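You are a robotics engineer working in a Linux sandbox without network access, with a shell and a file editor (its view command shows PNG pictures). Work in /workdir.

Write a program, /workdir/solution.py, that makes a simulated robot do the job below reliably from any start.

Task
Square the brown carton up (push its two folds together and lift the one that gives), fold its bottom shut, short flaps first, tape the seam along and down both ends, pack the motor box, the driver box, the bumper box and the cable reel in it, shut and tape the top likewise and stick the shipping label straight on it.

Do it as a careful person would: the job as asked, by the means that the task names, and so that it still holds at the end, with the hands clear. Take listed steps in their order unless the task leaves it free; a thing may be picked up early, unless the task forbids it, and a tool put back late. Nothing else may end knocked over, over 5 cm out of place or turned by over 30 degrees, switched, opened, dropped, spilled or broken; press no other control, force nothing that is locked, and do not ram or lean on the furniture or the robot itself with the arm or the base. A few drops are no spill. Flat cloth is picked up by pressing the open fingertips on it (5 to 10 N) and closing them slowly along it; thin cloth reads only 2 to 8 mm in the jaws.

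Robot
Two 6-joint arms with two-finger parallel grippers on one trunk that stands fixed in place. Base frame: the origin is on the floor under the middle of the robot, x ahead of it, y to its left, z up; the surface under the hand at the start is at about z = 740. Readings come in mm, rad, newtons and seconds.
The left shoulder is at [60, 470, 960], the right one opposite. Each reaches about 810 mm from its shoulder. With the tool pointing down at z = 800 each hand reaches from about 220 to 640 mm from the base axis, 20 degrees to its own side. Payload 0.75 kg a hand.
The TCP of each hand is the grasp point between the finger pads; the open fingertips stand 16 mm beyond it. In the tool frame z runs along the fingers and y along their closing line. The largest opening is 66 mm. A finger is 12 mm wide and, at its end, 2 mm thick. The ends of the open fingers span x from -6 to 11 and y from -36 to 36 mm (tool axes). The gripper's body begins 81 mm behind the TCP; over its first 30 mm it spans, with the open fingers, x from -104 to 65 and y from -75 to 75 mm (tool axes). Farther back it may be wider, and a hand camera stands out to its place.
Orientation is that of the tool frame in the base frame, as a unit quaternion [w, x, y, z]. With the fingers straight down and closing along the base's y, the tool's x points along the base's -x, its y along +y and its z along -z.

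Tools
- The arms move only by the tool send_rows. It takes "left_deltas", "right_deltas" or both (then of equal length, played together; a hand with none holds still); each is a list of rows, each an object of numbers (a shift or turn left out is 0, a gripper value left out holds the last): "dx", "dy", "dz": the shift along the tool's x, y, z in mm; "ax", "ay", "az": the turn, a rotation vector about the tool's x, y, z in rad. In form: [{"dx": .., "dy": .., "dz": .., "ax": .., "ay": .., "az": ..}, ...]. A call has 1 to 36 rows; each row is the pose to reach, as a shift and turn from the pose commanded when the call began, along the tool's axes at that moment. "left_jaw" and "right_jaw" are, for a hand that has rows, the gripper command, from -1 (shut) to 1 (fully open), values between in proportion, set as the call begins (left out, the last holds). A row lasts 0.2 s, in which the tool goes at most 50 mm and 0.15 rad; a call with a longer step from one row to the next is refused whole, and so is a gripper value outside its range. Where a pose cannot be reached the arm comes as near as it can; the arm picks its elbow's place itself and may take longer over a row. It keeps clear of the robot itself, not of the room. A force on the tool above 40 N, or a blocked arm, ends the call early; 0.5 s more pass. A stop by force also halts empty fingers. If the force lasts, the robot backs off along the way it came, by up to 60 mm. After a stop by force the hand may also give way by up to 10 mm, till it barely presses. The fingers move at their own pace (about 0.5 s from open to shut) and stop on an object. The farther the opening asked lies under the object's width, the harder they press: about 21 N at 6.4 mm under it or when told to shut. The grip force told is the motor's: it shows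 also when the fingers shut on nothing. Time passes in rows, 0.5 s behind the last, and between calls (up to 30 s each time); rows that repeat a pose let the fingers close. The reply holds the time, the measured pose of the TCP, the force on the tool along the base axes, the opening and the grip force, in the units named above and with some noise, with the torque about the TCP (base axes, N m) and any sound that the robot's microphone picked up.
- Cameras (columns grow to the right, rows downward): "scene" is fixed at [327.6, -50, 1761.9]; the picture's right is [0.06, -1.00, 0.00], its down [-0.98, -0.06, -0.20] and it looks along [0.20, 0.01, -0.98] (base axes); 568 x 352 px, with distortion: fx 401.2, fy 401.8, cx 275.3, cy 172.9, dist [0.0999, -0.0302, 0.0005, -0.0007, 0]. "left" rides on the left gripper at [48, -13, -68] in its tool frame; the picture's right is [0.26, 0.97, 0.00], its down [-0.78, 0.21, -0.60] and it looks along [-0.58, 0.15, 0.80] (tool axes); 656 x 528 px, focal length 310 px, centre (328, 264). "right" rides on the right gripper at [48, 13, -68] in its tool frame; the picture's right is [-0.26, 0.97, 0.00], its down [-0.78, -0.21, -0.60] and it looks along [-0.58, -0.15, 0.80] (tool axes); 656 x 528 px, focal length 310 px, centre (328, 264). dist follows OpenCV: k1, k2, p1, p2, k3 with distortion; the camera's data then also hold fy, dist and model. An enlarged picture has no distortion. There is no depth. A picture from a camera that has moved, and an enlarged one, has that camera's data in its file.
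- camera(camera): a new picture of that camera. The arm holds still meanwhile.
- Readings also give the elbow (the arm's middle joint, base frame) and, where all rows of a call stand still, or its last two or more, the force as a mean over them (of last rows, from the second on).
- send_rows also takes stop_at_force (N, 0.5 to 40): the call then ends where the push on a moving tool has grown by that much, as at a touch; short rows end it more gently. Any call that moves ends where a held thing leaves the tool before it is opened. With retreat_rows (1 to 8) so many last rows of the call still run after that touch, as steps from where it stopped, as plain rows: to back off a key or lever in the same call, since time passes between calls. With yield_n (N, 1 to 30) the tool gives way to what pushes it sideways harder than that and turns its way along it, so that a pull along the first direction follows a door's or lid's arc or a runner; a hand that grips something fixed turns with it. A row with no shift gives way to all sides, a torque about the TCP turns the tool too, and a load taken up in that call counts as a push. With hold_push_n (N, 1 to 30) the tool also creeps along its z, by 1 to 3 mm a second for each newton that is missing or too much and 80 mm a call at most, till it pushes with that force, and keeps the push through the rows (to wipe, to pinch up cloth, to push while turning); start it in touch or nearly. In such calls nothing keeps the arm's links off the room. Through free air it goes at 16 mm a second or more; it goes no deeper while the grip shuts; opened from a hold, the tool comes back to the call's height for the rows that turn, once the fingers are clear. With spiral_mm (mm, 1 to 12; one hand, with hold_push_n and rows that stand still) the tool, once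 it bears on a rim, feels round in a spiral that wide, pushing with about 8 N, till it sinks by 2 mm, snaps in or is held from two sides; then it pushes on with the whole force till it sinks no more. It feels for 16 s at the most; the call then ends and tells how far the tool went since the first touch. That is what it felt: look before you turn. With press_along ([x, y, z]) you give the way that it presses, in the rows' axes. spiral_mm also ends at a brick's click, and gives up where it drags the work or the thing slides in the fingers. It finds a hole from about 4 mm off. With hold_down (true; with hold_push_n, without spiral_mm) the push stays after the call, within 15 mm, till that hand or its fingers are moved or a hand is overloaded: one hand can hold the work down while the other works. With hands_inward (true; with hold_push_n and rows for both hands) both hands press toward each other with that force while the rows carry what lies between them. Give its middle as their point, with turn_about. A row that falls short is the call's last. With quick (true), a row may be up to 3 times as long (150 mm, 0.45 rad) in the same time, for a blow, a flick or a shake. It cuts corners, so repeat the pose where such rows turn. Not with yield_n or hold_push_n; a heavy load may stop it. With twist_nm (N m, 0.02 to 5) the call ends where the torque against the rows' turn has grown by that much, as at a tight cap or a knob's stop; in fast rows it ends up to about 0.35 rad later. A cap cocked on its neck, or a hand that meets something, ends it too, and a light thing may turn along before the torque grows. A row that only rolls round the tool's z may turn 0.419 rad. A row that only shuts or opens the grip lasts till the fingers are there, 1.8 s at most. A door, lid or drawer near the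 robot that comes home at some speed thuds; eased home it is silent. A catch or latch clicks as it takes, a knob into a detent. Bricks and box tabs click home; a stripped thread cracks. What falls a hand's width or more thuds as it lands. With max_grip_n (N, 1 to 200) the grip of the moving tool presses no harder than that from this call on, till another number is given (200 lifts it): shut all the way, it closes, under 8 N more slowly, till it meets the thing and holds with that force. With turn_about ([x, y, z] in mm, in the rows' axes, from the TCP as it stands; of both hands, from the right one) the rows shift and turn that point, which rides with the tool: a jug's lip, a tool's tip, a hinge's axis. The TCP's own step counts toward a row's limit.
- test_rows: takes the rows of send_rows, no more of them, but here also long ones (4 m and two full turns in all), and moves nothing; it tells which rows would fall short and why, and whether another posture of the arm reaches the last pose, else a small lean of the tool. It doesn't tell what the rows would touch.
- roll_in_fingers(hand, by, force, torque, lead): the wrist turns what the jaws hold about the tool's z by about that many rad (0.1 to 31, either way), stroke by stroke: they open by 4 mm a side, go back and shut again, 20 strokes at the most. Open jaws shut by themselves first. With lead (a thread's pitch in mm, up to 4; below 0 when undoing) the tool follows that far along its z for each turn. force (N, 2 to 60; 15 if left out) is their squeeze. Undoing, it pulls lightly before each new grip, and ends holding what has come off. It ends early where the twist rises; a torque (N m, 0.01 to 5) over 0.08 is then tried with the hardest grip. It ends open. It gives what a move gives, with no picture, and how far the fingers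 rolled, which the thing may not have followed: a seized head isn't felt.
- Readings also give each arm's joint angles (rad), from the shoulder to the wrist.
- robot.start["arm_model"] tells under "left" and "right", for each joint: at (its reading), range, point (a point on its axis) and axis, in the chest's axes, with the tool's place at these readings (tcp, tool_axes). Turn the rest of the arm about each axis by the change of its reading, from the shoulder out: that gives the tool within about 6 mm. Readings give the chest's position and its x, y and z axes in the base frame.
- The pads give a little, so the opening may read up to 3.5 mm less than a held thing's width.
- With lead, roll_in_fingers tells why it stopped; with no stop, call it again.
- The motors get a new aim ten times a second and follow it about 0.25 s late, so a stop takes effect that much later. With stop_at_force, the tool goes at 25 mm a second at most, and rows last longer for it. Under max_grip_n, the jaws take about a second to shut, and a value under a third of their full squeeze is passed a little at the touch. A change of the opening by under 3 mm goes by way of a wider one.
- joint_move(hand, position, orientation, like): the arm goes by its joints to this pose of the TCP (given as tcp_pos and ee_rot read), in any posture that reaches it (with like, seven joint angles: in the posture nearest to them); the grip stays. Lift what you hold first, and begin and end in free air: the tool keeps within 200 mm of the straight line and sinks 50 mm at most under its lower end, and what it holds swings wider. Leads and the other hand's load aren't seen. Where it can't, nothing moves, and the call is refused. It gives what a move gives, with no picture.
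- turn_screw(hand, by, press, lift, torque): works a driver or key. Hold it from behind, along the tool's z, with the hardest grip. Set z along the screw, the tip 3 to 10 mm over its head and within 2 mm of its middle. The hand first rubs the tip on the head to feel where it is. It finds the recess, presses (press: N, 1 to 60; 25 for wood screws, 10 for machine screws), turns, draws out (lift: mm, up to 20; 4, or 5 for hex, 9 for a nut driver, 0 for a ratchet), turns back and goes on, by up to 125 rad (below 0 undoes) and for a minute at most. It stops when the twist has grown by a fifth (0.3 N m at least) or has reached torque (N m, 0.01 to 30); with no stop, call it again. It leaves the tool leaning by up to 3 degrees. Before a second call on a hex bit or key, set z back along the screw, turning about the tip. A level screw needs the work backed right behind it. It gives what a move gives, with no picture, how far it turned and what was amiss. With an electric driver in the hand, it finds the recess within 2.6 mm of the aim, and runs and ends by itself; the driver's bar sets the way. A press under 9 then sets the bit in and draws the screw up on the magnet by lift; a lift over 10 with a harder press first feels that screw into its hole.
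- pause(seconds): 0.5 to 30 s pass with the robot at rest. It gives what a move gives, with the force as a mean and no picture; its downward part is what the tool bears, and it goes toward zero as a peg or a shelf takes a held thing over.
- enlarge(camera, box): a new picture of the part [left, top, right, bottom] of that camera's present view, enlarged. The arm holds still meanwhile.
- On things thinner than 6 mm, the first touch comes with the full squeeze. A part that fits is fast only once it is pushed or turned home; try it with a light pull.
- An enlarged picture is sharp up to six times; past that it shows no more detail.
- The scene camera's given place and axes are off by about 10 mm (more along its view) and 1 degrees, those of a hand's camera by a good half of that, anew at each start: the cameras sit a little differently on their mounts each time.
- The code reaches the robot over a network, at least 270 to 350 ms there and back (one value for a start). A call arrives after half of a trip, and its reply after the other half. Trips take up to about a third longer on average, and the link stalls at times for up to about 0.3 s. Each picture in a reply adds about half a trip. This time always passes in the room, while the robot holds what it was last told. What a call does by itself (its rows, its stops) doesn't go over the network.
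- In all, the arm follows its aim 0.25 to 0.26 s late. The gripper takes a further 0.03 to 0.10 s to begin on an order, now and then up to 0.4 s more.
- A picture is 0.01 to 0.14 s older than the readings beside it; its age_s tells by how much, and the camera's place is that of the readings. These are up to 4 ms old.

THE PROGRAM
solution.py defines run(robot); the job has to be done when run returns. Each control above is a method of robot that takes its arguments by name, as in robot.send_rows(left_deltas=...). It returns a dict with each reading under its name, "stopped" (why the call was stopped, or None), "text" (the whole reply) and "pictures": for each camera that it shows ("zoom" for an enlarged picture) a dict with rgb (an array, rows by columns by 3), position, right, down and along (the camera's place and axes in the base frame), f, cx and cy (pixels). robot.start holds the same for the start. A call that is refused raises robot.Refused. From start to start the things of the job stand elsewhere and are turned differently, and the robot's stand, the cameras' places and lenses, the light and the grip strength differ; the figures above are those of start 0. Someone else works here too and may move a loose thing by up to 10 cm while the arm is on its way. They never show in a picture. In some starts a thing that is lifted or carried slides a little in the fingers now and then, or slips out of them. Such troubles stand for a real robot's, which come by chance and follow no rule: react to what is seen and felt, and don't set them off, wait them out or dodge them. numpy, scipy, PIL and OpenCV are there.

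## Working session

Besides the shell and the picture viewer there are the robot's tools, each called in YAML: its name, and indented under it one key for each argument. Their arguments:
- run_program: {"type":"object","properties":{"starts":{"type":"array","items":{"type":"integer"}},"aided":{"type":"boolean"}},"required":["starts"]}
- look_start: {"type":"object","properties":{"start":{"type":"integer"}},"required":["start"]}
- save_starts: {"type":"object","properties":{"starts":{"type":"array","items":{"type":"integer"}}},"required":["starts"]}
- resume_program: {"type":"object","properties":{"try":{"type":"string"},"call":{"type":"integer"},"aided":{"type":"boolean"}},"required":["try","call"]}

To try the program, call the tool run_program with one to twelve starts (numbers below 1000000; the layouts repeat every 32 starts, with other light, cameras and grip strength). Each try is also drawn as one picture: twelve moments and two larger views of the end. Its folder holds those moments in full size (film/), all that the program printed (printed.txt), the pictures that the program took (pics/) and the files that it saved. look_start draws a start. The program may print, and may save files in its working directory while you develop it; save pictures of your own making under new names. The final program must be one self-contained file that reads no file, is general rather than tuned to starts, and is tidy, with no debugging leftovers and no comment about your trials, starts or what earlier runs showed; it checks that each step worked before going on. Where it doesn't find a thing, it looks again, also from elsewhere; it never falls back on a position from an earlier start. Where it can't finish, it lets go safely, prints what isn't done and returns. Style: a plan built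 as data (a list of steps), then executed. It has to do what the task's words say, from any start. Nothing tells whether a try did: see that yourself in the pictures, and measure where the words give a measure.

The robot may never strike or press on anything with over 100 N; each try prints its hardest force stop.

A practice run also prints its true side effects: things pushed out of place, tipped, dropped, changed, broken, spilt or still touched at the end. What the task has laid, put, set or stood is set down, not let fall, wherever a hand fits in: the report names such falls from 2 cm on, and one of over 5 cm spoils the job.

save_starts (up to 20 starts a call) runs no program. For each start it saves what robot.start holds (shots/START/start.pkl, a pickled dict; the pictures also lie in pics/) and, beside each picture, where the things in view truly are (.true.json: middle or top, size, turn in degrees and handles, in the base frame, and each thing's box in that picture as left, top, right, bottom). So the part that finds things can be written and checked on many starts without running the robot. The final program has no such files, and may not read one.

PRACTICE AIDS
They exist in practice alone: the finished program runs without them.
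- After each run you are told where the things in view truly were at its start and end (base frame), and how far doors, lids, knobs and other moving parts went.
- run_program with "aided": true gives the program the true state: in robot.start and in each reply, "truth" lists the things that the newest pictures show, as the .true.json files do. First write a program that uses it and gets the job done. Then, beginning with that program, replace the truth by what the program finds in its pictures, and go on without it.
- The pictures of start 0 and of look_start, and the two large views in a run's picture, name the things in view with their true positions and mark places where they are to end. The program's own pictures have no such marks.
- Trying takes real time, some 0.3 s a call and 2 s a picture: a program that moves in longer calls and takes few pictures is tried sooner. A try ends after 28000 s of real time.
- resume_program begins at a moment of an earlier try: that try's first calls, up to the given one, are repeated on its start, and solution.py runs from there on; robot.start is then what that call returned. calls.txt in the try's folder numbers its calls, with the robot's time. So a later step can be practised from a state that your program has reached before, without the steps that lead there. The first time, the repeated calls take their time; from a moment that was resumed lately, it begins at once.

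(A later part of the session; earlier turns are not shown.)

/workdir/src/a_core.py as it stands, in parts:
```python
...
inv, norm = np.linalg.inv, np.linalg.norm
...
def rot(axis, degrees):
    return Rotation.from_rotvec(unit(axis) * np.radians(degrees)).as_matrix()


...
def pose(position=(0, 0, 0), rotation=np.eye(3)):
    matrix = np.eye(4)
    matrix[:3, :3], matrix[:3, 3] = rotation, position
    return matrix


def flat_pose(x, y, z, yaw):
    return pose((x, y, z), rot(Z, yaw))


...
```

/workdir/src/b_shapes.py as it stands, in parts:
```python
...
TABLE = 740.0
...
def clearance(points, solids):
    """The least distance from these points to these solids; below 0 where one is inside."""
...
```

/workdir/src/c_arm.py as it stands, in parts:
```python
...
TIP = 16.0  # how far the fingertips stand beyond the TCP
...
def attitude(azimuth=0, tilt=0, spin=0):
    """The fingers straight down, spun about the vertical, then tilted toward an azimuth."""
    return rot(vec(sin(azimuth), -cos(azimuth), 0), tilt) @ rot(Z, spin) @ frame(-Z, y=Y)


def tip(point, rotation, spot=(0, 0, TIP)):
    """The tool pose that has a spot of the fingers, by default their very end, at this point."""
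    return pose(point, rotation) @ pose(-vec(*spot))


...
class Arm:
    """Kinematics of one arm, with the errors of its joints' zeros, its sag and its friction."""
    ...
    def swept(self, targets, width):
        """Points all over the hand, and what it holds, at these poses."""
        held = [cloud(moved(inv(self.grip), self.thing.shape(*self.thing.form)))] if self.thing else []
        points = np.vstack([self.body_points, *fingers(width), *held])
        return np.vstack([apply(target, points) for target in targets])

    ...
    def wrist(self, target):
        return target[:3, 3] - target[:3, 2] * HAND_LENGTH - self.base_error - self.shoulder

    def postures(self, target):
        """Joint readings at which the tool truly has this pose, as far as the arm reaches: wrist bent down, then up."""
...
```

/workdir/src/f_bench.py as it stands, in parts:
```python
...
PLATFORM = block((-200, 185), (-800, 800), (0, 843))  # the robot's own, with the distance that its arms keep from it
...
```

```bash
cd /workdir && cat src/h_steps.py
```

```text
# ---------------------------------------------------------------- steps: getting ready

OUTLOOKS = [dict(left=((320, 100, 1060), 90), right=((310, -400, 950), 60)),  # the hands' cameras: places and spins
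            dict(left=((440, 150, 980), 30), right=((300, -270, 1020), 45)),
            dict(left=((300, 30, 1090), -60), right=((440, -420, 1020), -30)),
            dict(left=((520, 180, 980), -120), right=((400, -390, 1020), -135)),
            dict(left=((310, 200, 990), -75), right=((320, -80, 960), -15))]


def take_stock(bench, whole):
    """Find roughly where everything is."""
    motor, reel = bench.goods['motor box'], bench.goods['cable reel']
    bench.things, bench.leaflet.form = [], vec(120)
    for thing in (bench.carton, bench.leaflet, bench.feeder, bench.gun, *bench.goods.values()):
        spot(whole, thing, 700, thing.yaws, bench.solids(), bench.table)
        if thing is bench.leaflet:
            thing.form = vec(270)
            refine(thing, [whole])
        if thing is reel:  # only their edges tell these two white things apart
            both = bench.rig.close_up(np.array([motor.middle, reel.middle]), 80)
            bench.recognise(motor, both, 15, motor.yaws, [(motor.place, motor.form), (raised(reel.place, 2), motor.form)])
            spot(whole, reel, 700, reel.yaws, bench.solids(), bench.table)
        bench.things.append(thing)


def survey(bench):
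    """Find everything, and from many views of it the errors of the arms and the cameras."""
    rig, left, right = bench.rig, bench.arms['left'], bench.arms['right']
    bench.park()
    whole = rig.view('scene')
    bare = bench.find_table(whole)
    take_stock(bench, whole)
    outlooks = [{hand: bench.arms[hand].looking(eye, (440, -190, TABLE), spin) for hand, (eye, spin) in outlook.items()}
                for outlook in OUTLOOKS]
    outlooks.append(dict(left=left.looking(bench.feeder.middle + (-200, 60, 180), bench.feeder.middle - 60 * X),
                         right=right.looking(bench.gun.middle + (-90, -20, 230), bench.gun.middle)))
    views = []
    for outlook in outlooks:
        bench.go(**outlook, rest=1)
        views += [rig.view(hand) for hand in HANDS]
    for hand in HANDS:
        rig.table_tones[hand] = brighter_half(np.vstack([view.tones_at(bare[::4]) for view in views if view.camera == hand]))
    views = [bench.find(bench.carton), *map(rig.develop, views)]
    calibrate(rig, [(view, bench.carton) for view in views[:-2]], ((70, True), (35, True), (12, True), (5, False), (3, False)))
    views += [bench.find(thing) for thing in bench.things[2:]]
    refine(bench.leaflet, [rig.develop(whole)])
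    sightings = [(view, thing) for view in map(rig.develop, views) for thing in bench.things
                 if len(outline(view, thing.solids(), [])[0]) > 10]
    support = calibrate(rig, sightings, ((8, False), (5, False), (3, False)))
    expect(np.median(support) > 0.7, 'the pictures do not agree with one another')
    bench.spots = {work: best_spot(bench, *WORK[work]) for work in WORK}


def turns(good):
    """The turns about the vertical after which one of the goods looks the same to the fingers."""
    step = 20 if good.shape is reel_shape else 90 if good.form[0] < OPEN - 10 else 180
    return [flat_pose(0, 0, 0, turn) for turn in range(0, 360, step)]


def best_grip(bench, hand, good, tilts, depth, solids):
    """The grip on one of the goods that leaves the hand most room among these solids, and that room."""
    options = [(turn @ good_grip(good, tilt, depth), 15 - abs(tilt) / 10) for turn in turns(good) for tilt in tilts]
    rooms = [min(enough, bench.ease(hand, [raised(good.place @ grip, up) for up in (0, 60)], OPEN, solids))
             for grip, enough in options]
    return options[np.argmax(rooms)][0], max(rooms)


def packing_grip(bench, good):
    """The same for the grip that it is packed with, once the carton stands by."""
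    carton = moved(standing(bench.spots['pack'], 1), carton_shape(90, *[90] * 4, *[-8] * 4))
    return best_grip(bench, 'left', good, [PACKING_TILT], PACKING_DEPTH, bench.solids(good, bench.carton) + carton)


def pick(bench, hand, good, grip):
    rig, arm = bench.rig, bench.arms[hand]
    bench.go(**{hand: raised(good.place @ grip, 60), hand + '_jaw': 1}, rest=1)
    bench.confirm(good, hand)
    rig.move(**{hand: [raised(good.place @ grip, 35), good.place @ grip]}, speed=60)
    rig.jaws(**{hand: 0}, rest=3)
    expect(40 < rig.width(hand) < 58, f'the fingers have missed the {good.name}')
    arm.hold(good, grip, 0.8)
    bench.homes[hand] = good.place
    rig.move(**{hand: raised(arm.goal, 30)}, speed=80)


def put(bench, hand, places):
    """Lower what the hand holds through these places, let go of it and rise again."""
    rig, arm = bench.rig, bench.arms[hand]
    good, way = arm.thing, [place @ arm.grip for place in places]
    rig.move(**{hand: way}, speed=70, turn=20, rest=1)
    expect(not rig.lost(hand), f'the {good.name} has slipped out of the fingers')
    good.place = places[-1]
    arm.hold(None)
    rig.jaws(**{hand: rig.width(hand) + 14})
    rig.move(**{hand: way[-2::-1]}, speed=110)


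def set_down(bench, hand, place):
    bench.go(**{hand: raised(place @ bench.arms[hand].grip, 50)}, rest=1)
    bench.check_hold(hand)
    put(bench, hand, [raised(place, 50), place])


def handy(bench, good, kept_free, room):
    return clearance(kept_free, good.solids()) > 12 + room and packing_grip(bench, good)[1] > room


def set_aside(bench, good, kept_free):
    """Move one of the goods toward the left arm: to a handy place, or with the right hand at least into its reach."""
    others, shoulder, trial = bench.solids(good), bench.arms['left'].shoulder, copy(good)
    points = [point for point in grid((300, -100), (560, 480), 20, good.middle[2]).reshape(-1, 3)
              if bench.footing(point) > 50 and clearance(point[None], others) > 60]
    for hand in HANDS:
        grip, room = best_grip(bench, hand, good, (0, 15, -15, 28, -28, -40), min(good.form[2] - 8, 22), others)
        for point in sorted(points, key=lambda point: norm(point - shoulder)) if room > 0 else []:
            for turn in (0, 180, 45, -45, 135, -135, 90, -90):
                place = trial.place = flat_pose(*point, heading(point - shoulder) + turn)
                if (bench.ease(hand, [raised(place @ grip, up) for up in (0, 50)], OPEN, others) > 5
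                        and (hand == 'right' or handy(bench, trial, kept_free, 10))):
                    pick(bench, hand, good, grip)
                    set_down(bench, hand, place)
                    return True
    return False


def clear_the_way(bench):
    """Move those of the goods aside that lie where the carton or the hands are going to be."""
    halfway = best_halfway(bench)
    needs = [needs_to_drag(bench, halfway)] + [WORK[work][0](bench, spot) for work, spot in bench.spots.items()]
    kept_free = np.vstack([points for need in needs for points in (need.points, hand_points(bench, need))])
    kept_free = kept_free[kept_free[:, 2] < TABLE + 70]
    for _ in range(3 * len(bench.goods)):
        in_the_way = [good for good in bench.goods.values() if not handy(bench, good, kept_free, 3)]
        for good in sorted(in_the_way, key=lambda good: norm(good.middle - bench.arms['left'].shoulder)):
            bench.find(good)
            if set_aside(bench, good, kept_free):
                bench.park()
                bench.find(good)
                break
        else:
            break
    expect(all(clearance(kept_free, good.solids()) > 0 for good in bench.goods.values()), 'goods are left in the way')


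# ---------------------------------------------------------------- steps: the carton

def best_halfway(bench):
    middle = between(flat_frame(bench.carton) @ pose(-75 * Y), bench.spots['square'] @ pose(-75 * Y), 0.5) @ pose(75 * Y)
    return best_spot(bench, needs_to_drag, (*middle[:2, 3], heading(middle[:, 0])))


def both(pairs):
    """From a list of poses for both hands to a list for each."""
    return {hand: [pair[hand] for pair in pairs] for hand in HANDS}


def drag_flat(bench):
    """Draw the flat carton, under a fingertip of either hand, to where both can work on it."""
    rig, carton, spot = bench.rig, bench.carton, bench.spots['square']
    bench.find(carton)
    start, halfway, press = flat_frame(carton), best_halfway(bench), dict(left=-3 * Z, right=-3 * Z)
    way = [between(a, b, t) for a, b in ((start, halfway), (halfway, spot)) for t in np.linspace(0.2, 1, 5)]
    bench.approach(**dragging(bench.arms, start, 30), left_jaw=-1, right_jaw=-1)
    rig.move(**dragging(bench.arms, start, 4), speed=60)
    rig.move(**dragging(bench.arms, start, 0), speed=8, push=press)
    rig.move(**both([dragging(bench.arms, flat, 0) for flat in way]), speed=50, push=press, rest=1)
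    rig.move(**dragging(bench.arms, spot, 40), speed=60)
    carton.place = spot @ lying(carton.form[0])
    bench.find(carton)
    expect(np.all(np.less(gap(flat_frame(carton), spot), (18, 5))), 'the flat carton has not come along')


def find_lying(bench, angles):
    """Find the carton on its side, and how far its walls stand."""
    flat = flat_frame(bench.carton)
    bench.find(bench.carton, [(flat @ lying(walls), vec(walls, *[0] * 8)) for walls in angles])
    return flat_frame(bench.carton), bench.carton.form[0]


def square_up(bench):
    """One hand holds the lower layer while the other pushes the free fold toward it, lifts it and creases the walls."""
    rig = bench.rig
    flat, walls = find_lying(bench, (2, 30, 55, 80))

    def height(hand, target):
        return rig.where(hand)[2, 3] - (flat @ target)[2, 3]

    bench.approach(left=flat @ pinning(-135, 40), right=flat @ lifting(-273, 40), left_jaw=-1, right_jaw=1)
    rig.move(left=flat @ pinning(-135, 10), right=flat @ lifting(-273, 10), speed=70)
    rig.move(left=flat @ pinning(-135, 0), right=flat @ lifting(-273, 2), speed=20, push=dict(left=-4 * Z, right=-2 * Z))
    pin, lift = raised(flat, height('left', pinning(0, 0))), raised(flat, height('right', lifting(0, 0)))
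    rig.move(left=pin @ pinning(-135, 6), right=lift @ lifting(-273, 1), speed=25)
    rig.move(left=pin @ pinning(-116, 6), speed=20)
    rig.move(left=pin @ pinning(-116, 4), speed=4, push=dict(left=-6 * Z))
    expect(2 < height('left', pinning(0, 0)) - (pin - flat)[2, 3] < 6.3, 'the fingers have missed the lower flap')
    inward = flat[:3, 1]
    rig.move(left=pin @ pinning(-116, 4), right=lift @ swinging(2), speed=20, push=dict(left=-14 * Z, right=3 * inward))
    rig.move(right=[lift @ swinging(angle) for angle in range(6, 91, 7)], speed=60, push=dict(right=3 * inward))
    rig.move(right=[lift @ swinging(angle) for angle in (99, 108, 116)], speed=60, push=dict(right=2 * inward - 3 * Z))
    rig.move(left=[pin @ pinning(-122, 9), pin @ pinning(-145, 40)], speed=40)
    rig.move(right=[lift @ swinging(angle) for angle in (123, 130, 137)], speed=50, push=dict(right=-4 * Z))
    rig.call('pause', seconds=10)
    rig.move(right=[lift @ swinging(angle) for angle in range(130, 94, -7)] + [raised(lift @ swinging(80), 30)], speed=70)
    expect(abs(find_lying(bench, (90, 70, 45, 2))[1] - 90) < 8, 'the carton does not stay square')


def find_square(bench, *rolls):
    """Find the squared carton. It may stand top up (0) or bottom up (180), or lie on a long wall (90, -90)."""
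    carton = bench.carton
    under = flat_pose(*carton.middle[:2], TABLE, heading(carton.place[:, 0]))
    bench.find(carton, [(under @ pose({0: 50, 90: 79, 180: 124}[abs(roll)] * Z, rot(X, roll)), carton.form) for roll in rolls])


def stands(bench, end, work):
    tops = top_frame(bench.carton.place), top_frame(standing(bench.spots[work], end))
    return np.all(np.less(gap(*tops), (15, 5)))


def stand_up(bench):
    """Take the open carton by a flap and stand it, bottom up, where it is to be shut."""
    rig, carton = bench.rig, bench.carton
    find_square(bench, *((180, 90) if carton.place[2, 2] < -0.5 else (90, 180)))
    if stands(bench, -1, 'shut'):
        return
    way = list(tipping(carton.place, bench.spots['shut']))
    bench.approach(left=resting(bench.arms['left']), right=backed(pinching(way[0]), 50), right_jaw=0)
    rig.move(right=pinching(way[0]), speed=70)
    rig.jaws(right=0, rest=3)
    expect(1.2 < rig.width('right') < 6, 'the fingers have missed the flap')
    rig.move(right=list(map(pinching, way)), speed=100, rest=1)
    rig.jaws(right=30)
    rig.move(right=backed(pinching(way[-1]), 50))
    carton.place = way[-1]
    find_square(bench, 180, 90)
    expect(stands(bench, -1, 'shut'), 'the carton does not stand on its spot')


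def shift(bench, end, work):
    """Stand the taped carton on the spot for some work, with its top (1) or its bottom (-1) up.

    It is held between two fingertips, near its top, so that it turns top up by its own weight when it is lifted.
    """
    rig, carton, spot = bench.rig, bench.carton, bench.spots[work]
    find_square(bench, *((0,) if carton.place[2, 2] > 0.5 else (180, 90, -90, 0)))
    if stands(bench, end, work):
        return
    level = top_frame(carton.place)[:3, :3]
    if carton.place[2, 2] * end > 0.5:
        way = [pose((*carton.middle[:2], TABLE + 80), level), raised(spot, 80)]
    else:
        side = np.sign(carton.place[:3, 1] @ (Z - level[:, 1]))
        first = pose(apply(carton.place, (0, 18 * side, 37)), level)
        onward = side * np.sign(carton.place[:3, 0] @ level[:, 0])
        arc = [spot @ pose((0, onward * (130 * sin(angle) - 79), 130 * cos(angle))) for angle in np.linspace(6, 48, 6)]
        way = [first, pose((*first[:2, 3], TABLE + 147), level) @ pose(-24 * Y), raised(arc[0], 15), *arc]
    bench.approach(**pivoting(raised(way[0], 20), 22), left_jaw=-1, right_jaw=-1)
    rig.move(**both([pivoting(way[0], 12), pivoting(way[0], 1)]), speed=40)
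    for a, b in zip(way[:1] + way, way):
        for axle in [between(a, b, t) for t in np.linspace(0, 1, 2 + int(gap(a, b)[1] / 10))[1:]]:
            rig.move(**pivoting(axle), speed=50, turn=20, rest=3 * (a is b), push=dict(left=8 * axle[:3, 0], right=-8 * axle[:3, 0]))
    rig.move(**pivoting(way[-1], 1), speed=2, rest=1)
    rig.move(**pivoting(raised(way[-1], 10), 25), speed=50)
    carton.place = standing(spot, end)
    find_square(bench, 0, 90, -90, 180)
    expect(stands(bench, end, work), 'the carton does not stand on its spot')


def flaps(end, long):
    """Where the angles of the two long or short flaps at one end are in the carton's form."""
    return [3 + 2 * end + long, 5 + 2 * end + long]


def find_folded(bench, which, angles):
    """Find the carton, and how far some of its flaps stand."""
    carton = bench.carton
    bench.find(carton, [(carton.place, np.where(np.isin(range(9), which), angle, carton.form)) for angle in angles])
    return carton.form[which]


def fold_short_flap(bench, end, side):
    """Fold it in, then crease it against its wall so that it stays down."""
    rig, carton = bench.rig, bench.carton
    if end > 0:
        shift(bench, end, 'shut')
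    else:
        stand_up(bench)
    top = top_frame(carton.place)
    bench.approach(left=resting(bench.arms['left']), right=top @ roofing(side, 0, 40), right_jaw=1)
    rig.move(right=top @ roofing(side, 0, 6), speed=60)
    rig.move(right=top @ roofing(side, 3), speed=10, push=dict(right=-7 * Z))
    rig.move(right=[top @ roofing(side, angle) for angle in range(15, 91, 15)], speed=50, push=dict(right=-6 * Z))
    rig.move(right=top @ creasing(side, 52, -24), speed=45, push=dict(right=-4 * Z))
    expect(rig.lag('right')[2] < 12, 'the fingers have missed the wall')
    rig.move(right=top @ creasing(side, 24, -33), right_jaw=jaw(24), speed=40, rest=6, push=dict(right=-3 * Z))
    rig.call('pause', seconds=9)
    rig.move(right=top @ creasing(side, 45, -25), right_jaw=jaw(50), speed=40)
    rig.move(right=top @ creasing(side, 50, 60), speed=70)
    flap = flaps(end, False)[int(side * carton.place[:3, 0] @ top[:3, 0] < 0)]
    expect(find_folded(bench, flap, (88, 50, 0)) > 75, 'the short flap does not stay down')


def fold_long_flaps(bench, end):
    """Both hands fold theirs at once, so that the carton is not pushed away."""
    rig, carton = bench.rig, bench.carton
    bench.find(carton)
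    top = top_frame(carton.place)
    bench.approach(**folding(top, 0, 25, 20), left_jaw=-1, right_jaw=-1)
    rig.move(**folding(top, 0, 10), speed=60)
    for first, last, force in ((0, 25, 4), (25, 55, 7), (55, 90, 7)):
        push = {hand: force * top[:3, :3] @ (0, -arm.side * cos(last), -sin(last)) for hand, arm in bench.arms.items()}
        rig.move(**both([folding(top, angle) for angle in np.linspace(first, last, 5)]), speed=45, push=push)
    rig.call('pause', seconds=5)
    misses = [rig.lag(hand)[2] for hand in HANDS]
    rig.move(**both([folding(top, 70), folding(top, 50), folding(top, 50, 20, 40)]), speed=60)
    expect(max(misses) < 18, 'the long flaps do not go down')
    expect(min(find_folded(bench, flaps(end, True), (51, 30))) > 42, 'the long flaps spring back too far')


# ---------------------------------------------------------------- steps: taping

def take_gun(bench):
    rig, gun, arm = bench.rig, bench.gun, bench.arms['right']
    bench.find(gun)
    twists = [flat_pose(-76, -26, 0, turn) @ pose((76, 26, 0)) for turn in (0, 4, -4, 8, -8, 12, -12)]
    twist = max(twists, key=lambda twist: min(2, *(arm.margin(target) for target in ways_to(gun.place @ twist @ gun_grip(0)))))
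    bench.go(right=ways_to(gun.place @ twist @ gun_grip(0))[0], right_jaw=1, rest=1)
    bench.confirm(gun, 'right')
    bench.homes['right'] = gun.place @ twist
    _, down, up = ways_to(gun.place @ twist @ gun_grip(0))
    rig.move(right=down, speed=60)
    rig.jaws(right=0, rest=4)
    expect(17 < rig.width('right') < 26, 'the fingers have missed the handle')
    arm.hold(gun, gun_grip(27), 3)
    rig.move(right=up, speed=45, rest=3)
    expect(not rig.lost('right'), 'the tape gun has slipped out of the fingers')


def ways_to(grip):
    return backed(grip, 80), grip, raised(grip, 120)


# The roller's way (x, z, pitch), the push on it (x, z), the speed, and where the left hand holds meanwhile.
STROKES = [([(142, 0, 16), (136, -42, 20)], (0, 0), 60, SEAM_HOLD),
           ([(126, -42, 24)] * 4, (-6, 0), 15, SEAM_HOLD),
           ([(126, -6, 20)], (-6, 0), 20, SEAM_HOLD),
           ([(124, 24, 15), (90, 22, 12)], (0, 0), 30, SEAM_HOLD),
           ([(90, 14, 12)], (-1, -8), 20, SEAM_HOLD),
           ([(20, 14, -5)], (-1, -8), 40, SEAM_HOLD),
           ([(-40, 14, -14)], (1, -7), 40, FLAP_HOLD),
           ([(-100, 14, -25)], (1, -7), 40, FLAP_HOLD),
           ([(-108, 22, -35), (-134, 16, -48), (-134, -3, -62)], (0, 0), 30, FLAP_HOLD),
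           ([(-126, -3, -62)] * 4, (7, 0), 15, FLAP_HOLD),
           ([(-126, -20, -62)], (7, 0), 15, FLAP_HOLD),
           ([(-126, -42, -62)], (7, 0), 15, FLAP_HOLD),
           ([(-134, -48, -62)], (0, 0), 30, FLAP_HOLD),
           ([(-160, -48, -30), (-175, 0, -20), (-175, 50, -15)], (0, 0), 80, FLAP_HOLD)]


def lay_tape(bench, end, aside):
    """Roll tape up the far wall, along the seam and down the near wall, while the left hand holds the flaps shut."""
    rig, carton, arm = bench.rig, bench.carton, bench.arms['right']
    bench.find(carton)
    top, hold = top_frame(carton.place), SEAM_HOLD
    bench.approach(left=raised(top @ hold, 70), right=top @ taping(140, 45, 10, -70) @ arm.grip, left_jaw=1)
    rig.move(left=raised(top @ hold, 36), speed=45)
    rig.move(left=raised(top @ hold, 16), speed=25, push=dict(left=-9 * Z))
    rig.move(left=top @ hold, left_jaw=jaw(44), speed=20, push=dict(left=-15 * Z))
    expect(min(find_folded(bench, flaps(end, True), (90, 51))) > 75 and rig.lag('left')[2] < 8, 'the flaps do not shut')
    carton.form[flaps(end, True) + flaps(end, False)] = 90
    bench.check_hold('right')
    top, arm.contact, trim = top_frame(carton.place), apply(inv(arm.grip), ROLLER), aside
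    for way, (along, down), speed, next_hold in STROKES:
        if next_hold is not hold:
            rig.move(left=[raised(top @ hold, 25), raised(top @ next_hold, 25)], left_jaw=jaw(20), speed=80)
            rig.move(left=top @ next_hold, speed=30, push=dict(left=-12 * Z))
            hold = next_hold
        rig.move(right=[top @ taping(*place, trim) @ arm.grip for place in way], left=top @ hold, speed=speed,
                 push=dict(right=top[:3, :3] @ (along, 0, down), left=top[:3, :3] @ (-along / 2, 0, -14)))
        trim = np.clip(trim + 0.6 * (aside - apply(inv(top) @ rig.where('right'), arm.contact)[1]), aside - 8, aside + 8)
        if not down:
            bench.rips[end, np.sign(way[0][0])] += str(rig.reading.get('heard')).count('rip')
    arm.contact = np.zeros(3)
    rig.move(left=raised(top @ pose(40 * Y) @ hold, 50), speed=60)
    bench.go(left=resting(bench.arms['left']), right=raised(bench.homes['right'] @ gun_grip(0), 150))


def tape(bench, end):
    """Go over the seam till it is seen to be covered, and tape was heard to unwind all the way down both ends."""
    if bench.arms['right'].thing is None:
        take_gun(bench)
    for aside in (5, 13, -3):
        lay_tape(bench, end, aside)
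        view = bench.find(bench.carton)
        seam = apply(top_frame(bench.carton.place), np.linspace((-104, 0, 2), (104, 0, 2), 27))
        covered = sample(view.coloured('orange'), view.pixels(seam)[None]).min() > 0.5
        heard = min(bench.rips[end, side] for side in (-1, 1))
        if covered and heard >= 3:
            break
    expect(covered and heard >= 2, 'the tape has gaps')


def put_gun_back(bench):
    """Set its nose down first, then lower the handle till it lies flat."""
    rig, gun, arm, spot = bench.rig, bench.gun, bench.arms['right'], bench.homes['right']
    nose, handle = vec(117, 0, -29), arm.grip[:3, 3] * (1, 1, 0)
    way = [spot @ pose(nose + rot(Y, droop) @ (handle - nose), gun_grip(0)[:3, :3]) for droop in (30, 20, 10, 0)]
    bench.go(right=raised(way[0], 40))
    rig.move(right=way[0], speed=60)
    arm.hold(gun, arm.grip, 1.5)
    rig.move(right=way[1:], speed=40, push=dict(right=-2 * Z))
    arm.hold(None)
    rig.move(right=way[-1], right_jaw=1, rest=3)
    rig.move(right=raised(backed(way[-1], 50), 40), speed=90)
    gun.place = spot


# ---------------------------------------------------------------- steps: packing

PACKING_TILT, PACKING_DEPTH = 25, 12


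def packed(bench, good):
    return np.all(np.abs(apply(inv(bench.carton.place), good.middle)) < (105, 70, 45))


def pack(bench, name, y, floor):
    """Set one of the goods into the carton, at y across it and that high above its bottom."""
    good = bench.goods[name]
    shift(bench, 1, 'pack')
    bench.find(good)
    if not packed(bench, good):
        grip, room = packing_grip(bench, good)
        if room < 0:
            set_aside(bench, good, cloud(bench.carton.solids()))
            raise Trouble(f'the {name} lay where the left hand could not take it')
        top, turn = top_frame(bench.carton.place), good_grip(good, PACKING_TILT, PACKING_DEPTH) @ inv(grip)
        places = [top @ slot(y, floor + good.form[2] / 2, up) @ turn
                  for up in (185 - floor, 140 - floor, 95 - floor, 1 if floor else 12)]
        bench.park('right')
        pick(bench, 'left', good, grip)
        bench.approach(left=places[0] @ grip)
        bench.check_hold('left')
        put(bench, 'left', places)
        bench.park('left')
        bench.find(good)
        expect(packed(bench, good), f'the {name} is not in the carton')
    bench.things.remove(good)


# ---------------------------------------------------------------- steps: the label

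def take_label(bench):
    rig, feeder = bench.rig, bench.feeder
    bench.park('right')
    bench.find(feeder)
    bench.go(left=feeder.place @ pose(-32 * X) @ LABEL_GRIP, left_jaw=jaw(23), rest=1)
    rig.move(left=feeder.place @ LABEL_GRIP, speed=40)
    rig.jaws(left=0, rest=3)
    rig.move(left=[feeder.place @ pose((x, 0, z)) @ LABEL_GRIP for x, z in ((0, 15), (0, 40), (-40, 80))], speed=40)
    bench.arms['left'].hold(bench.label, pose(-42 * X, rot(Y, -41)) @ pose(42 * X) @ LABEL_GRIP)


def stick_label(bench):
    """Its hanging end lands first. The right hand holds it down while the left one slides out from under it."""
    rig = bench.rig
    bench.find(bench.carton)
    spot, press = top_frame(bench.carton.place) @ pose((0, -28, 2)), dict(right=-6 * Z)
    arc = [spot @ pose((99 - 97 * cos(angle), 0, 97 * sin(angle))) @ LABEL_GRIP for angle in (42, 34, 26, 18, 10, 2)]
    bench.approach(left=raised(arc[0], 25), right=spot @ smoothing(90, 50), right_jaw=jaw(44))
    rig.move(left=arc, speed=25)
    rig.move(right=[spot @ smoothing(50, 30), spot @ smoothing(50, 6)], speed=60)
    rig.move(right=spot @ smoothing(50, 0), speed=8, push=press)
    rig.move(right=spot @ smoothing(-10, 0), speed=30, push=press)
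    bench.arms['left'].hold(None)
    rig.jaws(left=6)
    rig.move(left=[spot @ pose((x, 0, z)) @ LABEL_GRIP for x, z in ((-45, 8), (-70, 50))], speed=30)
    rig.move(right=spot @ smoothing(-54, 0), speed=30, push=press)
    rig.move(right=spot @ smoothing(-54, 50), speed=60)
    bench.park()
    bench.label.place = spot
    bench.find(bench.label)
    expect(np.all(np.less(gap(bench.label.place, spot), (25, 8))), 'the label is not straight')
```

```bash
cd /workdir && cat src/i_plan.py; cat dev/dbg.py; cat tools/mk.sh tools/lg.sh tools/pp.sh tools/sub.py; cat tools/dry.py; cat dev/stubs.py
```

```text
# ---------------------------------------------------------------- the plan

BOTTOM, TOP = NEAR, FAR = -1, 1
PLAN = [('find everything', survey),
        ('clear the way', clear_the_way),
        ('draw the flat carton into reach', drag_flat),
        ('square the carton up', square_up),
        ('stand it bottom up', stand_up),
        ('fold one short bottom flap', fold_short_flap, BOTTOM, FAR),
        ('fold the other short bottom flap', fold_short_flap, BOTTOM, NEAR),
        ('fold the long bottom flaps', fold_long_flaps, BOTTOM),
        ('take the tape gun', take_gun),
        ('tape the bottom', tape, BOTTOM),
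        ('put the tape gun back', put_gun_back),
        ('turn the carton over', shift, TOP, 'pack'),
        ('pack the motor box', pack, 'motor box', 40, 0),
        ('pack the bumper box', pack, 'bumper box', -33, 0),
        ('pack the driver box', pack, 'driver box', -31, 32),
        ('pack the cable reel', pack, 'cable reel', 40, 38),
        ('fold one short top flap', fold_short_flap, TOP, FAR),
        ('fold the other short top flap', fold_short_flap, TOP, NEAR),
        ('fold the long top flaps', fold_long_flaps, TOP),
        ('take the tape gun again', take_gun),
        ('tape the top', tape, TOP),
        ('put the tape gun back again', put_gun_back),
        ('take the label', take_label),
        ('stick the label on', stick_label),
        ('take the hands away', Bench.park)]


def withdraw(bench):
    """Take both hands off the work, and put what they hold back where it came from."""
    rig = bench.rig
    for hand, arm in bench.arms.items():
        arm.contact = np.zeros(3)
        if rig.lost(hand):
            arm.thing.place = pose((*arm.goal[:2, 3], bench.homes[hand][2, 3]), bench.homes[hand][:3, :3])
            arm.hold(None)
        if arm.thing is None:
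            rig.jaws(**{hand: rig.width(hand) + 25})
    rig.move(**{hand: raised(backed(arm.goal, 20), 25) for hand, arm in bench.arms.items()}, speed=60)
    for hand, arm in bench.arms.items():
        if arm.thing is bench.gun:
            put_gun_back(bench)
        elif arm.thing in bench.goods.values():
            set_down(bench, hand, bench.homes[hand])
        bench.park(hand)


def run(robot):
    bench = Bench(Rig(robot))
    for number, (name, step, *arguments) in enumerate(PLAN):
        for attempt in range(3):
            try:
                if attempt:
                    withdraw(bench)
                step(bench, *arguments)
                break
            except (Trouble, robot.Refused) as trouble:
                print(f'Could not {name}: {trouble}')
        else:
            print('Not done: ' + '; '.join(name for name, *_ in PLAN[number:]))
            return
    print('Done.')



# ================= development helpers
import os, pickle, time, sys, traceback
np.set_printoptions(precision=1, suppress=True, linewidth=200)
START = int(re.search(r'start(\d+)', os.getcwd()).group(1)) if 'start' in os.getcwd() else 0
class G: n = 0; truth = {}; fresh = {}; shots = []; marks = {}; bench = None; resume = {}; loud = (); stop = 99; step = ''; tries = 3; k = 0; dry = False; fails = 0
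def ints(v): return str(np.round(v).astype(int).tolist()).replace(' ', '')
def fl(v): return str(np.round(np.asarray(v, float), 1).tolist()).replace(' ', '')
def log(*a): open('log.txt', 'a').write(' '.join(map(str, a)) + '\n')
def say(*a): print(*a); log(*a)
def slim(r): return {a: b for a, b in r.items() if a not in ('pictures', 'truth', 'text', 'arm_model')}
def see(r):
    if r.get('truth'): G.fresh = {t['name']: t for t in r['truth']}; G.truth.update(G.fresh)
def wrapm(cls, name):
    old = getattr(cls, name)
    def deco(f): setattr(cls, name, lambda *a, **k: f(old, *a, **k))
    return deco
def caller():
    for f in traceback.extract_stack()[::-1]:
        if f.name not in ('caller', '_', '<lambda>', 'move', 'go', 'jaws', 'park', 'call', 'view', 'close_up', 'glances', 'find', 'recognise', 'approach'): return f'{f.name}:{f.lineno}'
@wrapm(Rig, 'call')
def _(old, s, tool, **k):
    r = old(s, tool, **k); G.n += 1; see(r)
    for c, p in (r.get('pictures') or {}).items():
        G.shots.append(dict(n=G.n, camera=k.get('camera', c), picture={a: b for a, b in p.items() if a != 'rgb'}, reading=slim(s.reading), truth=r.get('truth'), state=state(), by=caller()))
        log(f'   PIC {len(G.shots)} n={G.n}', k.get('camera'), caller())
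    if re.search('short|reach|clear', r.get('text', '')): say('   TEXT', G.n, caller(), ' '.join(l for l in r['text'].splitlines() if re.search('short|reach|clear', l))[:200])
    if r.get('stopped'): say('   STOPPED', G.n, caller(), r['stopped'][:160])
    if r.get('heard'): log('   HEARD', G.n, r['heard'])
    return r
@wrapm(Rig, 'move')
def _(old, s, **k):
    try: return old(s, **k)
    finally:
        o = f"  [{G.n} t={s.reading['time']:.0f}] {caller()}"
        for h in HANDS:
            if h in k: m = s.where(h); o += f" |{h[0]} {ints(m[:3,3])} e{fl(m[:3,3]-s.arms[h].goal[:3,3])} F{ints(s.reading[h+'_ft_force'])} w{s.width(h):.0f}"
        log(o)
SIDES = ('left', 'back', 'right', 'front')
def true_carton(T):
    n = 'brown carton '
    th = [T[n + k + ' wall']['now'] if k != 'back' else 180 - T[n + k + ' wall']['now'] for k in SIDES[:3] if n + k + ' wall' in T]
    if not th: return None, None
    th = th[0]; u = vec(-cos(th), sin(th), 0); m = vec(sin(th), cos(th), 0)
    mid = dict(left=110 * X + 2 * m, right=-110 * X - 2 * m, back=75 * u + 2 * Y, front=-75 * u - 2 * Y)
    A, B, form = [], [], vec(th, *[np.nan] * 8)
    for i, k in enumerate(SIDES):
        for e, s in (('bottom', -1), ('top', 1)):
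            t = T.get(f'{n}{k} {e} flap')
            if t: A.append(mid[k] + s * Z * (44 if k in ('left', 'right') else 48)); B.append(t['pivot']); form[3 + 2 * s + i] = t['now']
        t = T.get(f'{n}{k} wall' if k != 'front' else n[:-1])
        if t: A.append(mid[k]); B.append(t['centre'])
    A, B = np.array(A), np.array(B); R = Rotation.align_vectors(B - B.mean(0), A - A.mean(0))[0].as_matrix()
    return pose(B.mean(0) - R @ A.mean(0), R), form
def versus(thing, T=None):
    T = G.fresh if T is None else T
    o = f'{thing.name} {ints(thing.middle)}'
    if thing.shape is carton_shape:
        K, form = true_carton(T); o += f' h{heading(thing.place[:, 0]):.0f} {ints(thing.form)}'
        if K is not None: o += f' ERR {fl(thing.middle - K[:3, 3])} {gap(K, thing.place)[1]:.1f}deg z{fl(K[:3, 2])} true {ints(np.nan_to_num(form, nan=-99))}'
        return o
    t = T.get('red tape gun' if thing.shape is gun_shape else 'shipping label' if thing.shape is feeder_shape else thing.name)
    if not t: return o
    c = apply(thing.place, (-36.5, -9.5, 0)) if thing.shape is gun_shape else thing.middle
    return o + f" ERR {fl(c - t['centre'])} yaw {wrap(heading(thing.place[:, 0]) - (t.get('yaw') or 0), 90):.0f} tilt {t.get('tilt')}"
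@wrapm(Bench, 'recognise')
def _(old, s, thing, view, *a, **k):
    r = old(s, thing, view, *a, **k); log(f'   SEEN {view.camera} {r:.2f}', versus(thing)); return r
@wrapm(Bench, 'check_hold')
def _(old, s, hand):
    a = s.arms[hand]; g = a.grip; r = old(s, hand); log('   HOLD', fl(a.grip[:3, 3] - g[:3, 3]), f'{gap(a.grip, g)[1]:.1f}deg', versus(a.thing)); return r
def every(b): return {t.name: t for t in (b.carton, b.leaflet, b.feeder, b.gun, b.label, *b.goods.values())}
def state():
    b = G.bench
    if b is None: return None
    return pickle.dumps(dict(n=G.n, truth=G.truth, things={n: (t.place, t.form) for n, t in every(b).items()}, on=[t.name for t in b.things],
        bench={k: v for k, v in b.__dict__.items() if k not in ('rig', 'arms', 'carton', 'leaflet', 'feeder', 'gun', 'label', 'goods', 'things')},
        errors=b.rig.errors, tones=b.rig.table_tones, reading=slim(b.rig.reading), scene=G.scene,
        arms={h: dict({k: a.__dict__[k] for k in ('goal', 'q_goal', 'sent', 'rub', 'push', 'contact', 'adrift', 'grip', 'weight')}, thing=a.thing and a.thing.name) for h, a in b.arms.items()}))
def restore(b, d):
    T = every(b); G.n, G.truth = d['n'], d['truth']
    for n, (p, f) in d['things'].items(): T[n].place, T[n].form = p, f
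    b.things = [T[n] for n in d['on']]; b.__dict__.update(d['bench']); b.rig.reading = d['reading']; b.rig.set_errors(d['errors']); b.rig.table_tones = d['tones']
    for h, a in d['arms'].items(): b.arms[h].__dict__.update(a, thing=T.get(a['thing']))
class Stop(Exception): pass
def peek(b, tag='', thing=None):
    thing = thing or b.carton; b.close_up(thing); say('   PEEK', tag, versus(thing), [n for n in G.fresh if 'tape' in n and 'gun' not in n] or '')
_run, FULL = run, list(PLAN)
def run(robot):
    first, d = 0, None
    if START in G.resume:
        G.marks = pickle.load(open(f'/workdir/runs/{G.resume[START]}_start{START}/marks.pkl', 'rb'))
        first = min(G.marks, key=lambda k: abs(pickle.loads(G.marks[k])['reading']['time'] - robot.start['time'])); d = pickle.loads(G.marks[first]); G.first = first
        G.marks = {k: v for k, v in G.marks.items() if k <= first}
        robot.start.setdefault('pictures', {})['scene'] = dict(d['scene'], rgb=np.zeros((352, 568, 3), np.uint8))
        for k, v in d['reading'].items(): robot.start.setdefault(k, v)
    G.scene = {k: v for k, v in robot.start['pictures']['scene'].items() if k != 'rgb'}; see(robot.start)
    def staged(k, name, step):
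        def f(bench, *a):
            if G.bench is None:
                G.bench = bench
                if d: restore(bench, d)
            G.marks.setdefault(k, state()); G.step, G.k = name, k
            if k >= G.stop or G.fails >= G.tries: raise Stop()
            say(f"== {k} {name} call {G.n} t={bench.rig.reading['time']:.0f}")
            try: step(bench, *a)
            except Exception as e: G.fails += 1; log('FAILED', e); raise
        return f
    PLAN[:] = [(name, staged(k, name, step), *a) for k, (name, step, *a) in enumerate(FULL)][first:]
    try: _run(robot)
    except Stop: say('stopped at', G.k, 'call', G.n)
    except Exception: say('\n'.join(l[:170] for l in traceback.format_exc().splitlines() if l.strip()[:1] not in '^~')[-900:])
    if not G.dry: pickle.dump(G.shots, open('shots.pkl', 'wb')); pickle.dump(G.marks, open('marks.pkl', 'wb'))
    print(' ' * 3000)
def true_roller(b):
    b.rig.close_up(np.array([b.carton.middle, b.rig.where('right')[:3, 3]]), 250); T = dict(G.fresh)
    if 'red tape gun' not in T: b.rig.view('right'); T.update(G.fresh)
    K = true_carton(T)[0]; g = T['red tape gun']
    if K is not None: G.top = top_frame(K)
    c, h = (apply(inv(G.top), p)[1] for p in (g['centre'], g['handles'][0]))
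    return f"true y {c + 1.5 * (c - h):.1f} (c {c:.1f}) read {fl(apply(inv(G.top) @ b.rig.where('right') @ inv(b.arms['right'].grip), ROLLER))} top {fl(G.top[:2, 3])}"
#!/bin/bash
# solution.py = src + dev helpers + stdin
cd /workdir; cat src/[a-y]_*.py dev/dbg.py > solution.py; tee dev/exp.py >> solution.py; python3 -c "import solution" && python3 -m pyflakes solution.py 2>/dev/null | grep -v "redefinition\|imported but" | head
#!/bin/bash
# lg.sh START from [to] : log of the newest run of that start between steps
cd /workdir; R=$(ls -d runs/${N:-*}_start$1 | tail -1); echo $R
sed -n "/^== $2 /,/^== ${3:-99} /p" $R/log.txt | grep -v "${V:-PIC}" | cut -c1-${W:-190}
#!/bin/bash
# pp.sh START cols width pic numbers (as in log) : montage
cd /workdir; R=$(ls -d runs/${N:-*}_start$1 | tail -1); C=$2; W=$3; shift 3
python3 - $R $C $W "$@" <<'P'
import sys,glob,os,pickle,subprocess
R,C,W,*K=sys.argv[1:]; n=sum('PIC' in l for l in open(R+'/log.txt'))
F=sorted((f for f in glob.glob(R+'/pics/*.png') if '/000_' not in f),key=lambda f:int(os.path.basename(f).split('_')[0]))[-n:]
subprocess.run(['tools/mont.py','v/a.png',C,W]+[F[int(k)-(int(k)>0)] for k in K])
P
def sub(f,a,b):
    import glob
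    f=glob.glob(f'/workdir/src/{f}_*.py')[0] if len(f)==1 else f
    s=open(f).read(); assert s.count(a)==1,(f,a,s.count(a)); open(f,'w').write(s.replace(a,b))
def redef(f,name,text):
    """replace a top-level or method def"""
    import glob,re
    f=glob.glob(f'/workdir/src/{f}_*.py')[0] if len(f)==1 else f
    L=open(f).read().split('\n'); i=[k for k,l in enumerate(L) if re.match(r'\s*(def|class) '+name+r'\b',l)]; assert len(i)==1,(name,i)
    i=i[0]; ind=len(L[i])-len(L[i].lstrip()); j=i+1
    while j<len(L) and (not L[j].strip() or len(L[j])-len(L[j].lstrip())>ind): j+=1
    while not L[j-1].strip(): j-=1
    if not text.strip():
        while j<len(L) and not L[j].strip(): j+=1
    open(f,'w').write('\n'.join(L[:i]+(text.strip('\n').split('\n') if text.strip() else [])+L[j:]))
# kinematic dry run of the plan: dry.py [layouts]
import sys
exec(open('/workdir/dev/lay.py').read().replace("if __name__=='__main__'","if 0"))
import traceback
def caller():
    for f in traceback.extract_stack()[::-1]:
        if f.filename.endswith(('h_steps.py','i_plan.py')): return f'{f.name}:{f.lineno}'
    return '-'
class Mock:
    class Refused(Exception): pass
    def __getattr__(s,n):
        def f(**k):
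            W['t']+=0.35+k.get('seconds',0.5)+0.2*len(k.get('left_deltas') or k.get('right_deltas') or []); W['n']+=1
            r=dict(B.rig.reading,stopped=None,heard=['rip'])
            for h,a in B.arms.items():
                r[h+'_joint angles']=np.insert(a.q_goal,2,0)
                if h+'_jaw' in k: r[h+'_width']=(k[h+'_jaw']+1)*33 or (48 if 'pick' in caller() else 22 if 'take_gun' in caller() else 3 if 'stand_up' in caller() else 0)
            return r
        return f
def note(kind,v,lim):
    k=(kind,caller())
    if v<lim: N[k]=min(N.get(k,1e9),v)
FINE_BODY={h:cloud(Arm(h).body,12) for h in HANDS}
_cmd=Arm.command
def command(a,q,push):
    if B:
        note(f'jump {a.name[0]}{np.round(q[3:],1)}',-np.abs(q-a.q_goal).max(),-1); note(f'limit {a.name[0]}{np.minimum(q-Q_MIN,Q_MAX-q).argmin()}',np.minimum(q-Q_MIN,Q_MAX-q).min(),.02)
        P=a.swept([a.true_pose(q)],B.rig.width(a.name)); o=B.arms['left' if a.name=='right' else 'right']
        note('plat '+a.name[0],clearance(np.vstack([P,cloud(a.solids(q)[-2:-1],60)]),[PLATFORM]),-8)
        for t in B.things:
            if t is not a.thing and t is not o.thing and norm(t.middle-P.mean(0))<520:
                own=t is B.carton or (t is B.gun and 'gun' in caller()) or (t is B.feeder and 'take_label' in caller()) or (t.name in B.goods and caller()[:3] in('pic','put'))
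                Q=apply(a.true_pose(q),FINE_BODY[a.name]) if own else P; S=t.solids(); c=clearance(Q,S)
                if c<3 and not(t is B.carton and caller()[:5] in('fold_','stand','shift','squar','drag_') and not any(f.name=='go' for f in traceback.extract_stack())):
                    j=np.argmin([clearance(Q,[x]) for x in S]); Q=Q[(np.abs(within(S[j],Q))-S[j].half).max(1)<3]; i=np.argmin([clearance(x[None],[S[j]]) for x in Q]); p=apply(inv(a.true_pose(q)),Q[i])
                    part=[n for n,x in zip(('rail','wrist','cam','back'),a.body) if clearance(p[None],[x])<.1] or ['fing']
                    note(f'{a.name[0]}.{part[0]}-{t.name.split()[-1]}{j}',c,2)
        R.setdefault(a.name,[]).append((P,a.solids(q)))
    return _cmd(a,q,push)
Arm.command=command
_call=Rig.call
def call(r,tool,**k):
    if R:
        n=max(map(len,R.values()))
        for h,a in B.arms.items(): R.setdefault(h,[(a.swept([a.goal],r.width(h)),a.solids(a.q_goal))]*n)
        for (p,s),(p2,s2) in zip(R['left'],R['right']):
            if norm(p.mean(0)-p2.mean(0))<600: note('arms',min(clearance(p,s2),clearance(p2,s)),18)
        R.clear()
    return _call(r,tool,**k)
Rig.call=call
def find(b,t,states=None,**k):
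    W['t']+=1
    if states: t.place,t.form=states[0]
Bench.find=find
Bench.approach=lambda b,**k:b.go(**k)
for n in 'confirm check_hold'.split(): setattr(Bench,n,lambda *a,**k:None)
exec(open('/workdir/dev/stubs.py').read())
def expect(c,m):
    if not c and m not in OKAY: note('EXPECT '+m,0,1)
def survey_(b):
    b.park(); b.spots={w:best_spot(b,*WORK[w]) for w in WORK}
PLAN[0]=('survey',survey_)
for s in [int(x) for x in sys.argv[1:]] or range(32):
    B=None; b=bench_of(s); b.rig.robot=Mock(); B=b; N={}; R={}; W=dict(t=0,n=0); picks=0
    for name,step,*a in PLAN:
        try: step(b,*a)
        except Trouble as e: N[('TROUBLE '+str(e),name+' '+' '.join(f'{f.name}:{f.lineno}' for f in traceback.extract_tb(e.__traceback__) if 'h_steps' in f.filename))]=0
    print(s,f"t={W['t']:.0f} n={W['n']}",'; '.join(f'{k[0]}@{k[1]} {v:.2g}' for k,v in N.items()),flush=True)
OKAY=()
PLAN[9]=('tape',lay_tape,-1,5); PLAN[20]=('tape',lay_tape,1,5)
```

```bash
cd /workdir && cat dev/lay.py | head -60; cat > /tmp/t1.py <<'E'
exec(open('/workdir/dev/lay.py').read().replace("if __name__=='__main__'","if 0"))
L=Arm('left'); R=Arm('right')
for lean_,tilt in ((-27,53),(0,53),(15,53),(27,53),(35,52),(42,52)):
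    print('lean',lean_)
    for sp in ((420,-140,-42),(390,-20,-60),(390,-20,-45),(390,-20,-30),(430,-20,-45),(430,-60,-45)):
        o=''
        for y,z in ((14,88),(-60,150)):
            T=flat_pose(sp[0],sp[1],TABLE,sp[2])@pose((0,y,z))@tip(-114*X,rot(X,lean_)@attitude(0,tilt)@rot(Z,-13),(-2,0,TIP))
            q=L.postures(T)[0]; o+=f' {np.round(q[3:],2)} plat {clearance(L.swept([T],0),[PLATFORM]):.0f} reach {norm(L.wrist(T)):.0f}|'
        print('  ',sp,o)
E
python3 /tmp/t1.py
```

```text
exec(open('/workdir/dev/off.py').read())
L=pickle.load(open('/workdir/dev/layouts.pkl','rb'))
SZ={'motor box':(52,48,38),'driver box':(72,48,22),'bumper box':(66,46,32),'cable reel':(54,54,34)}
def px(p): p=np.asarray(p); return np.int32(np.column_stack([(520-p[:,1])*.3,(900-p[:,0])*.3])*8)
def canvas(): return np.full((255,400,3),255,np.uint8)
def poly(im,solids,col,fill=True):
    for s in solids:
        h=cv2.convexHull(px(corners(s) if isinstance(s,Solid) else s))
        cv2.fillConvexPoly(im,h,col,cv2.LINE_AA,3) if fill else cv2.polylines(im,[h],True,col,1,cv2.LINE_AA,3)
def base(s,goods=True,flat=True):
    l=L[s]; im=canvas(); t=l['table']
    poly(im,[block((t[0],1000),t[1:],(0,1))],(235,225,190)); poly(im,[block((0,175),(-800,800),(0,1))],(120,120,120)); poly(im,[drum(60,470,20,(0,1)),drum(60,-470,20,(0,1))],(0,0,0))
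    poly(im,moved(flat_pose(*l['leaflet'][:2],740,l['leaflet'][2]),leaflet_shape(270)),(180,180,220))
    poly(im,moved(flat_pose(*l['gun'][:2],769,l['gun'][2]),gun_shape()),(220,0,0))
    if flat: poly(im,[block((-124,124),(-260,110),(0,1),flat_pose(*l['flat'][:2],740,l['flat'][2]))],(190,140,90))
    P=flat_pose(*l['label'][:2],815,l['label'][2]); poly(im,moved(P,feeder_shape()),(40,40,40)); poly(im,moved(P,label_shape()),(200,200,200))
    if goods:
        for n,g in l['goods'].items(): poly(im,moved(flat_pose(*g[:2],750,g[2]),box_shape(*SZ[n])),(0,100,255))
    cv2.putText(im,str(s),(4,20),0,.7,(0,0,0),2); return im
if __name__=='__main__': sheet([base(s) for s in range(32)],5,400)
GUNFIX={8:(547,-396,3),28:(535,-530,5)}
def bench_of(s):
    l=L[s]; b=Bench(Rig(Stub(start(s)))); t=l['table']; b.table=vec(t[0],t[2]-1200),vec(1000,t[2])
    b.leaflet.place=flat_pose(*l['leaflet'][:2],740,l['leaflet'][2]); b.leaflet.form[0]=270
    b.gun.place=flat_pose(*l['gun'][:2],769,l['gun'][2]); b.feeder.place=flat_pose(*l['label'][:2],815.5,l['label'][2])
    b.carton.place=flat_pose(*l['flat'][:2],740,l['flat'][2])@lying(2)
    for n,g in l['goods'].items(): b.goods[n].place=flat_pose(*g[:2],b.goods[n].middle[2],g[2])
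    b.things=[b.carton,b.leaflet,b.feeder,b.gun,*b.goods.values()]; return b
for s,g in GUNFIX.items(): L[s]['gun']=g
lean -27
   (420, -140, -42)  [-3.1  0.3 -2.4] plat 53 reach 413| [-2.1  0.2  3. ] plat 56 reach 446|
   (390, -20, -60)  [ 2.1  0.7 -1.9] plat 77 reach 323| [ 2.2  0.5 -1.7] plat 61 reach 308|
   (390, -20, -45)  [ 2.9  0.6 -2.2] plat 34 reach 296| [-3.   0.3 -2.4] plat 52 reach 317|
   (390, -20, -30)  [-2.6  0.6 -2.6] plat 4 reach 308| [-2.   0.5  3.1] plat 47 reach 360|
   (430, -20, -45)  [ 2.7  0.6 -2.1] plat 70 reach 321| [ 3.   0.3 -2.2] plat 64 reach 335|
   (430, -60, -45)  [ 2.7  0.5 -2.1] plat 70 reach 352| [ 3.1  0.2 -2.3] plat 64 reach 370|
lean 0
   (420, -140, -42)  [-1.8  0.4  2.3] plat 40 reach 436| [-1.2  0.5  1.8] plat 50 reach 478|
   (390, -20, -60)  [ 2.8  0.4 -2.7] plat 63 reach 307| [-2.9  0.2 -3.1] plat 51 reach 308|
   (390, -20, -45)  [-2.5  0.5  3. ] plat 18 reach 309| [-1.8  0.4  2.4] plat 45 reach 345|
   (390, -20, -30)  [-1.8  0.6  2.6] plat -4 reach 346| [-1.3  0.7  2.2] plat 45 reach 406|
   (430, -20, -45)  [-2.7  0.4  3.1] plat 58 reach 328| [-1.9  0.3  2.4] plat 54 reach 357|
   (430, -60, -45)  [-2.5  0.4  2.9] plat 58 reach 363| [-1.6  0.4  2.2] plat 54 reach 394|
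lean 15
   (420, -140, -42)  [-1.6  0.6  1.9] plat 38 reach 452| [-1.2  0.7  1.6] plat 40 reach 497|
   (390, -20, -60)  [-2.9  0.5  2.9] plat 43 reach 303| [-2.2  0.4  2.4] plat 41 reach 311|
   (390, -20, -45)  [-2.1  0.6  2.5] plat 15 reach 321| [-1.6  0.6  2. ] plat 39 reach 362|
   (390, -20, -30)  [-1.6  0.8  2.2] plat -7 reach 370| [-1.2  0.9  1.9] plat 39 reach 432|
   (430, -20, -45)  [-2.2  0.5  2.5] plat 51 reach 337| [-1.6  0.6  2. ] plat 44 reach 371|
   (430, -60, -45)  [-2.   0.5  2.3] plat 51 reach 373| [-1.5  0.6  1.9] plat 44 reach 409|
lean 27
   (420, -140, -42)  [-1.5  0.7  1.7] plat 25 reach 466| [-1.2  0.9  1.4] plat 32 reach 512|
   (390, -20, -60)  [-2.6  0.6  2.5] plat 29 reach 302| [-2.   0.5  2.1] plat 33 reach 315|
   (390, -20, -45)  [-1.9  0.7  2.2] plat 6 reach 333| [-1.5  0.8  1.8] plat 31 reach 376|
   (390, -20, -30)  [-1.5  0.9  2. ] plat -16 reach 390| [-1.2  1.1  1.7] plat 31 reach 452|
   (430, -20, -45)  [-2.   0.7  2.2] plat 39 reach 346| [-1.6  0.7  1.8] plat 38 reach 382|
   (430, -60, -45)  [-1.9  0.7  2.1] plat 39 reach 383| [-1.5  0.7  1.7] plat 38 reach 421|
lean 35
   (420, -140, -42)  [-1.4  0.8  1.6] plat 24 reach 478| [-1.2  1.   1.3] plat 29 reach 524|
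   (390, -20, -60)  [-2.4  0.7  2.3] plat 26 reach 306| [-1.9  0.7  1.9] plat 30 reach 321|
   (390, -20, -45)  [-1.8  0.8  2.1] plat -2 reach 343| [-1.5  0.9  1.7] plat 27 reach 387|
   (390, -20, -30)  [-1.4  1.   1.9] plat -16 reach 405| [-1.2  1.2  1.6] plat 27 reach 467|
   (430, -20, -45)  [-1.9  0.8  2. ] plat 38 reach 355| [-1.5  0.8  1.7] plat 36 reach 393|
   (430, -60, -45)  [-1.8  0.8  1.9] plat 38 reach 393| [-1.4  0.8  1.6] plat 36 reach 432|
lean 42
   (420, -140, -42)  [-1.5  0.9  1.5] plat 22 reach 486| [-1.2  1.1  1.2] plat 26 reach 532|
   (390, -20, -60)  [-2.4  0.8  2.2] plat 26 reach 308| [-1.9  0.8  1.8] plat 28 reach 324|
   (390, -20, -45)  [-1.8  0.9  2. ] plat -3 reach 351| [-1.5  1.   1.6] plat 23 reach 395|
   (390, -20, -30)  [-1.4  1.1  1.8] plat -17 reach 416| [-1.2  1.3  1.5] plat 23 reach 477|
   (430, -20, -45)  [-1.9  0.8  1.9] plat 27 reach 362| [-1.5  0.9  1.6] plat 32 reach 399|
   (430, -60, -45)  [-1.8  0.8  1.8] plat 27 reach 400| [-1.4  0.9  1.5] plat 32 reach 439|
```

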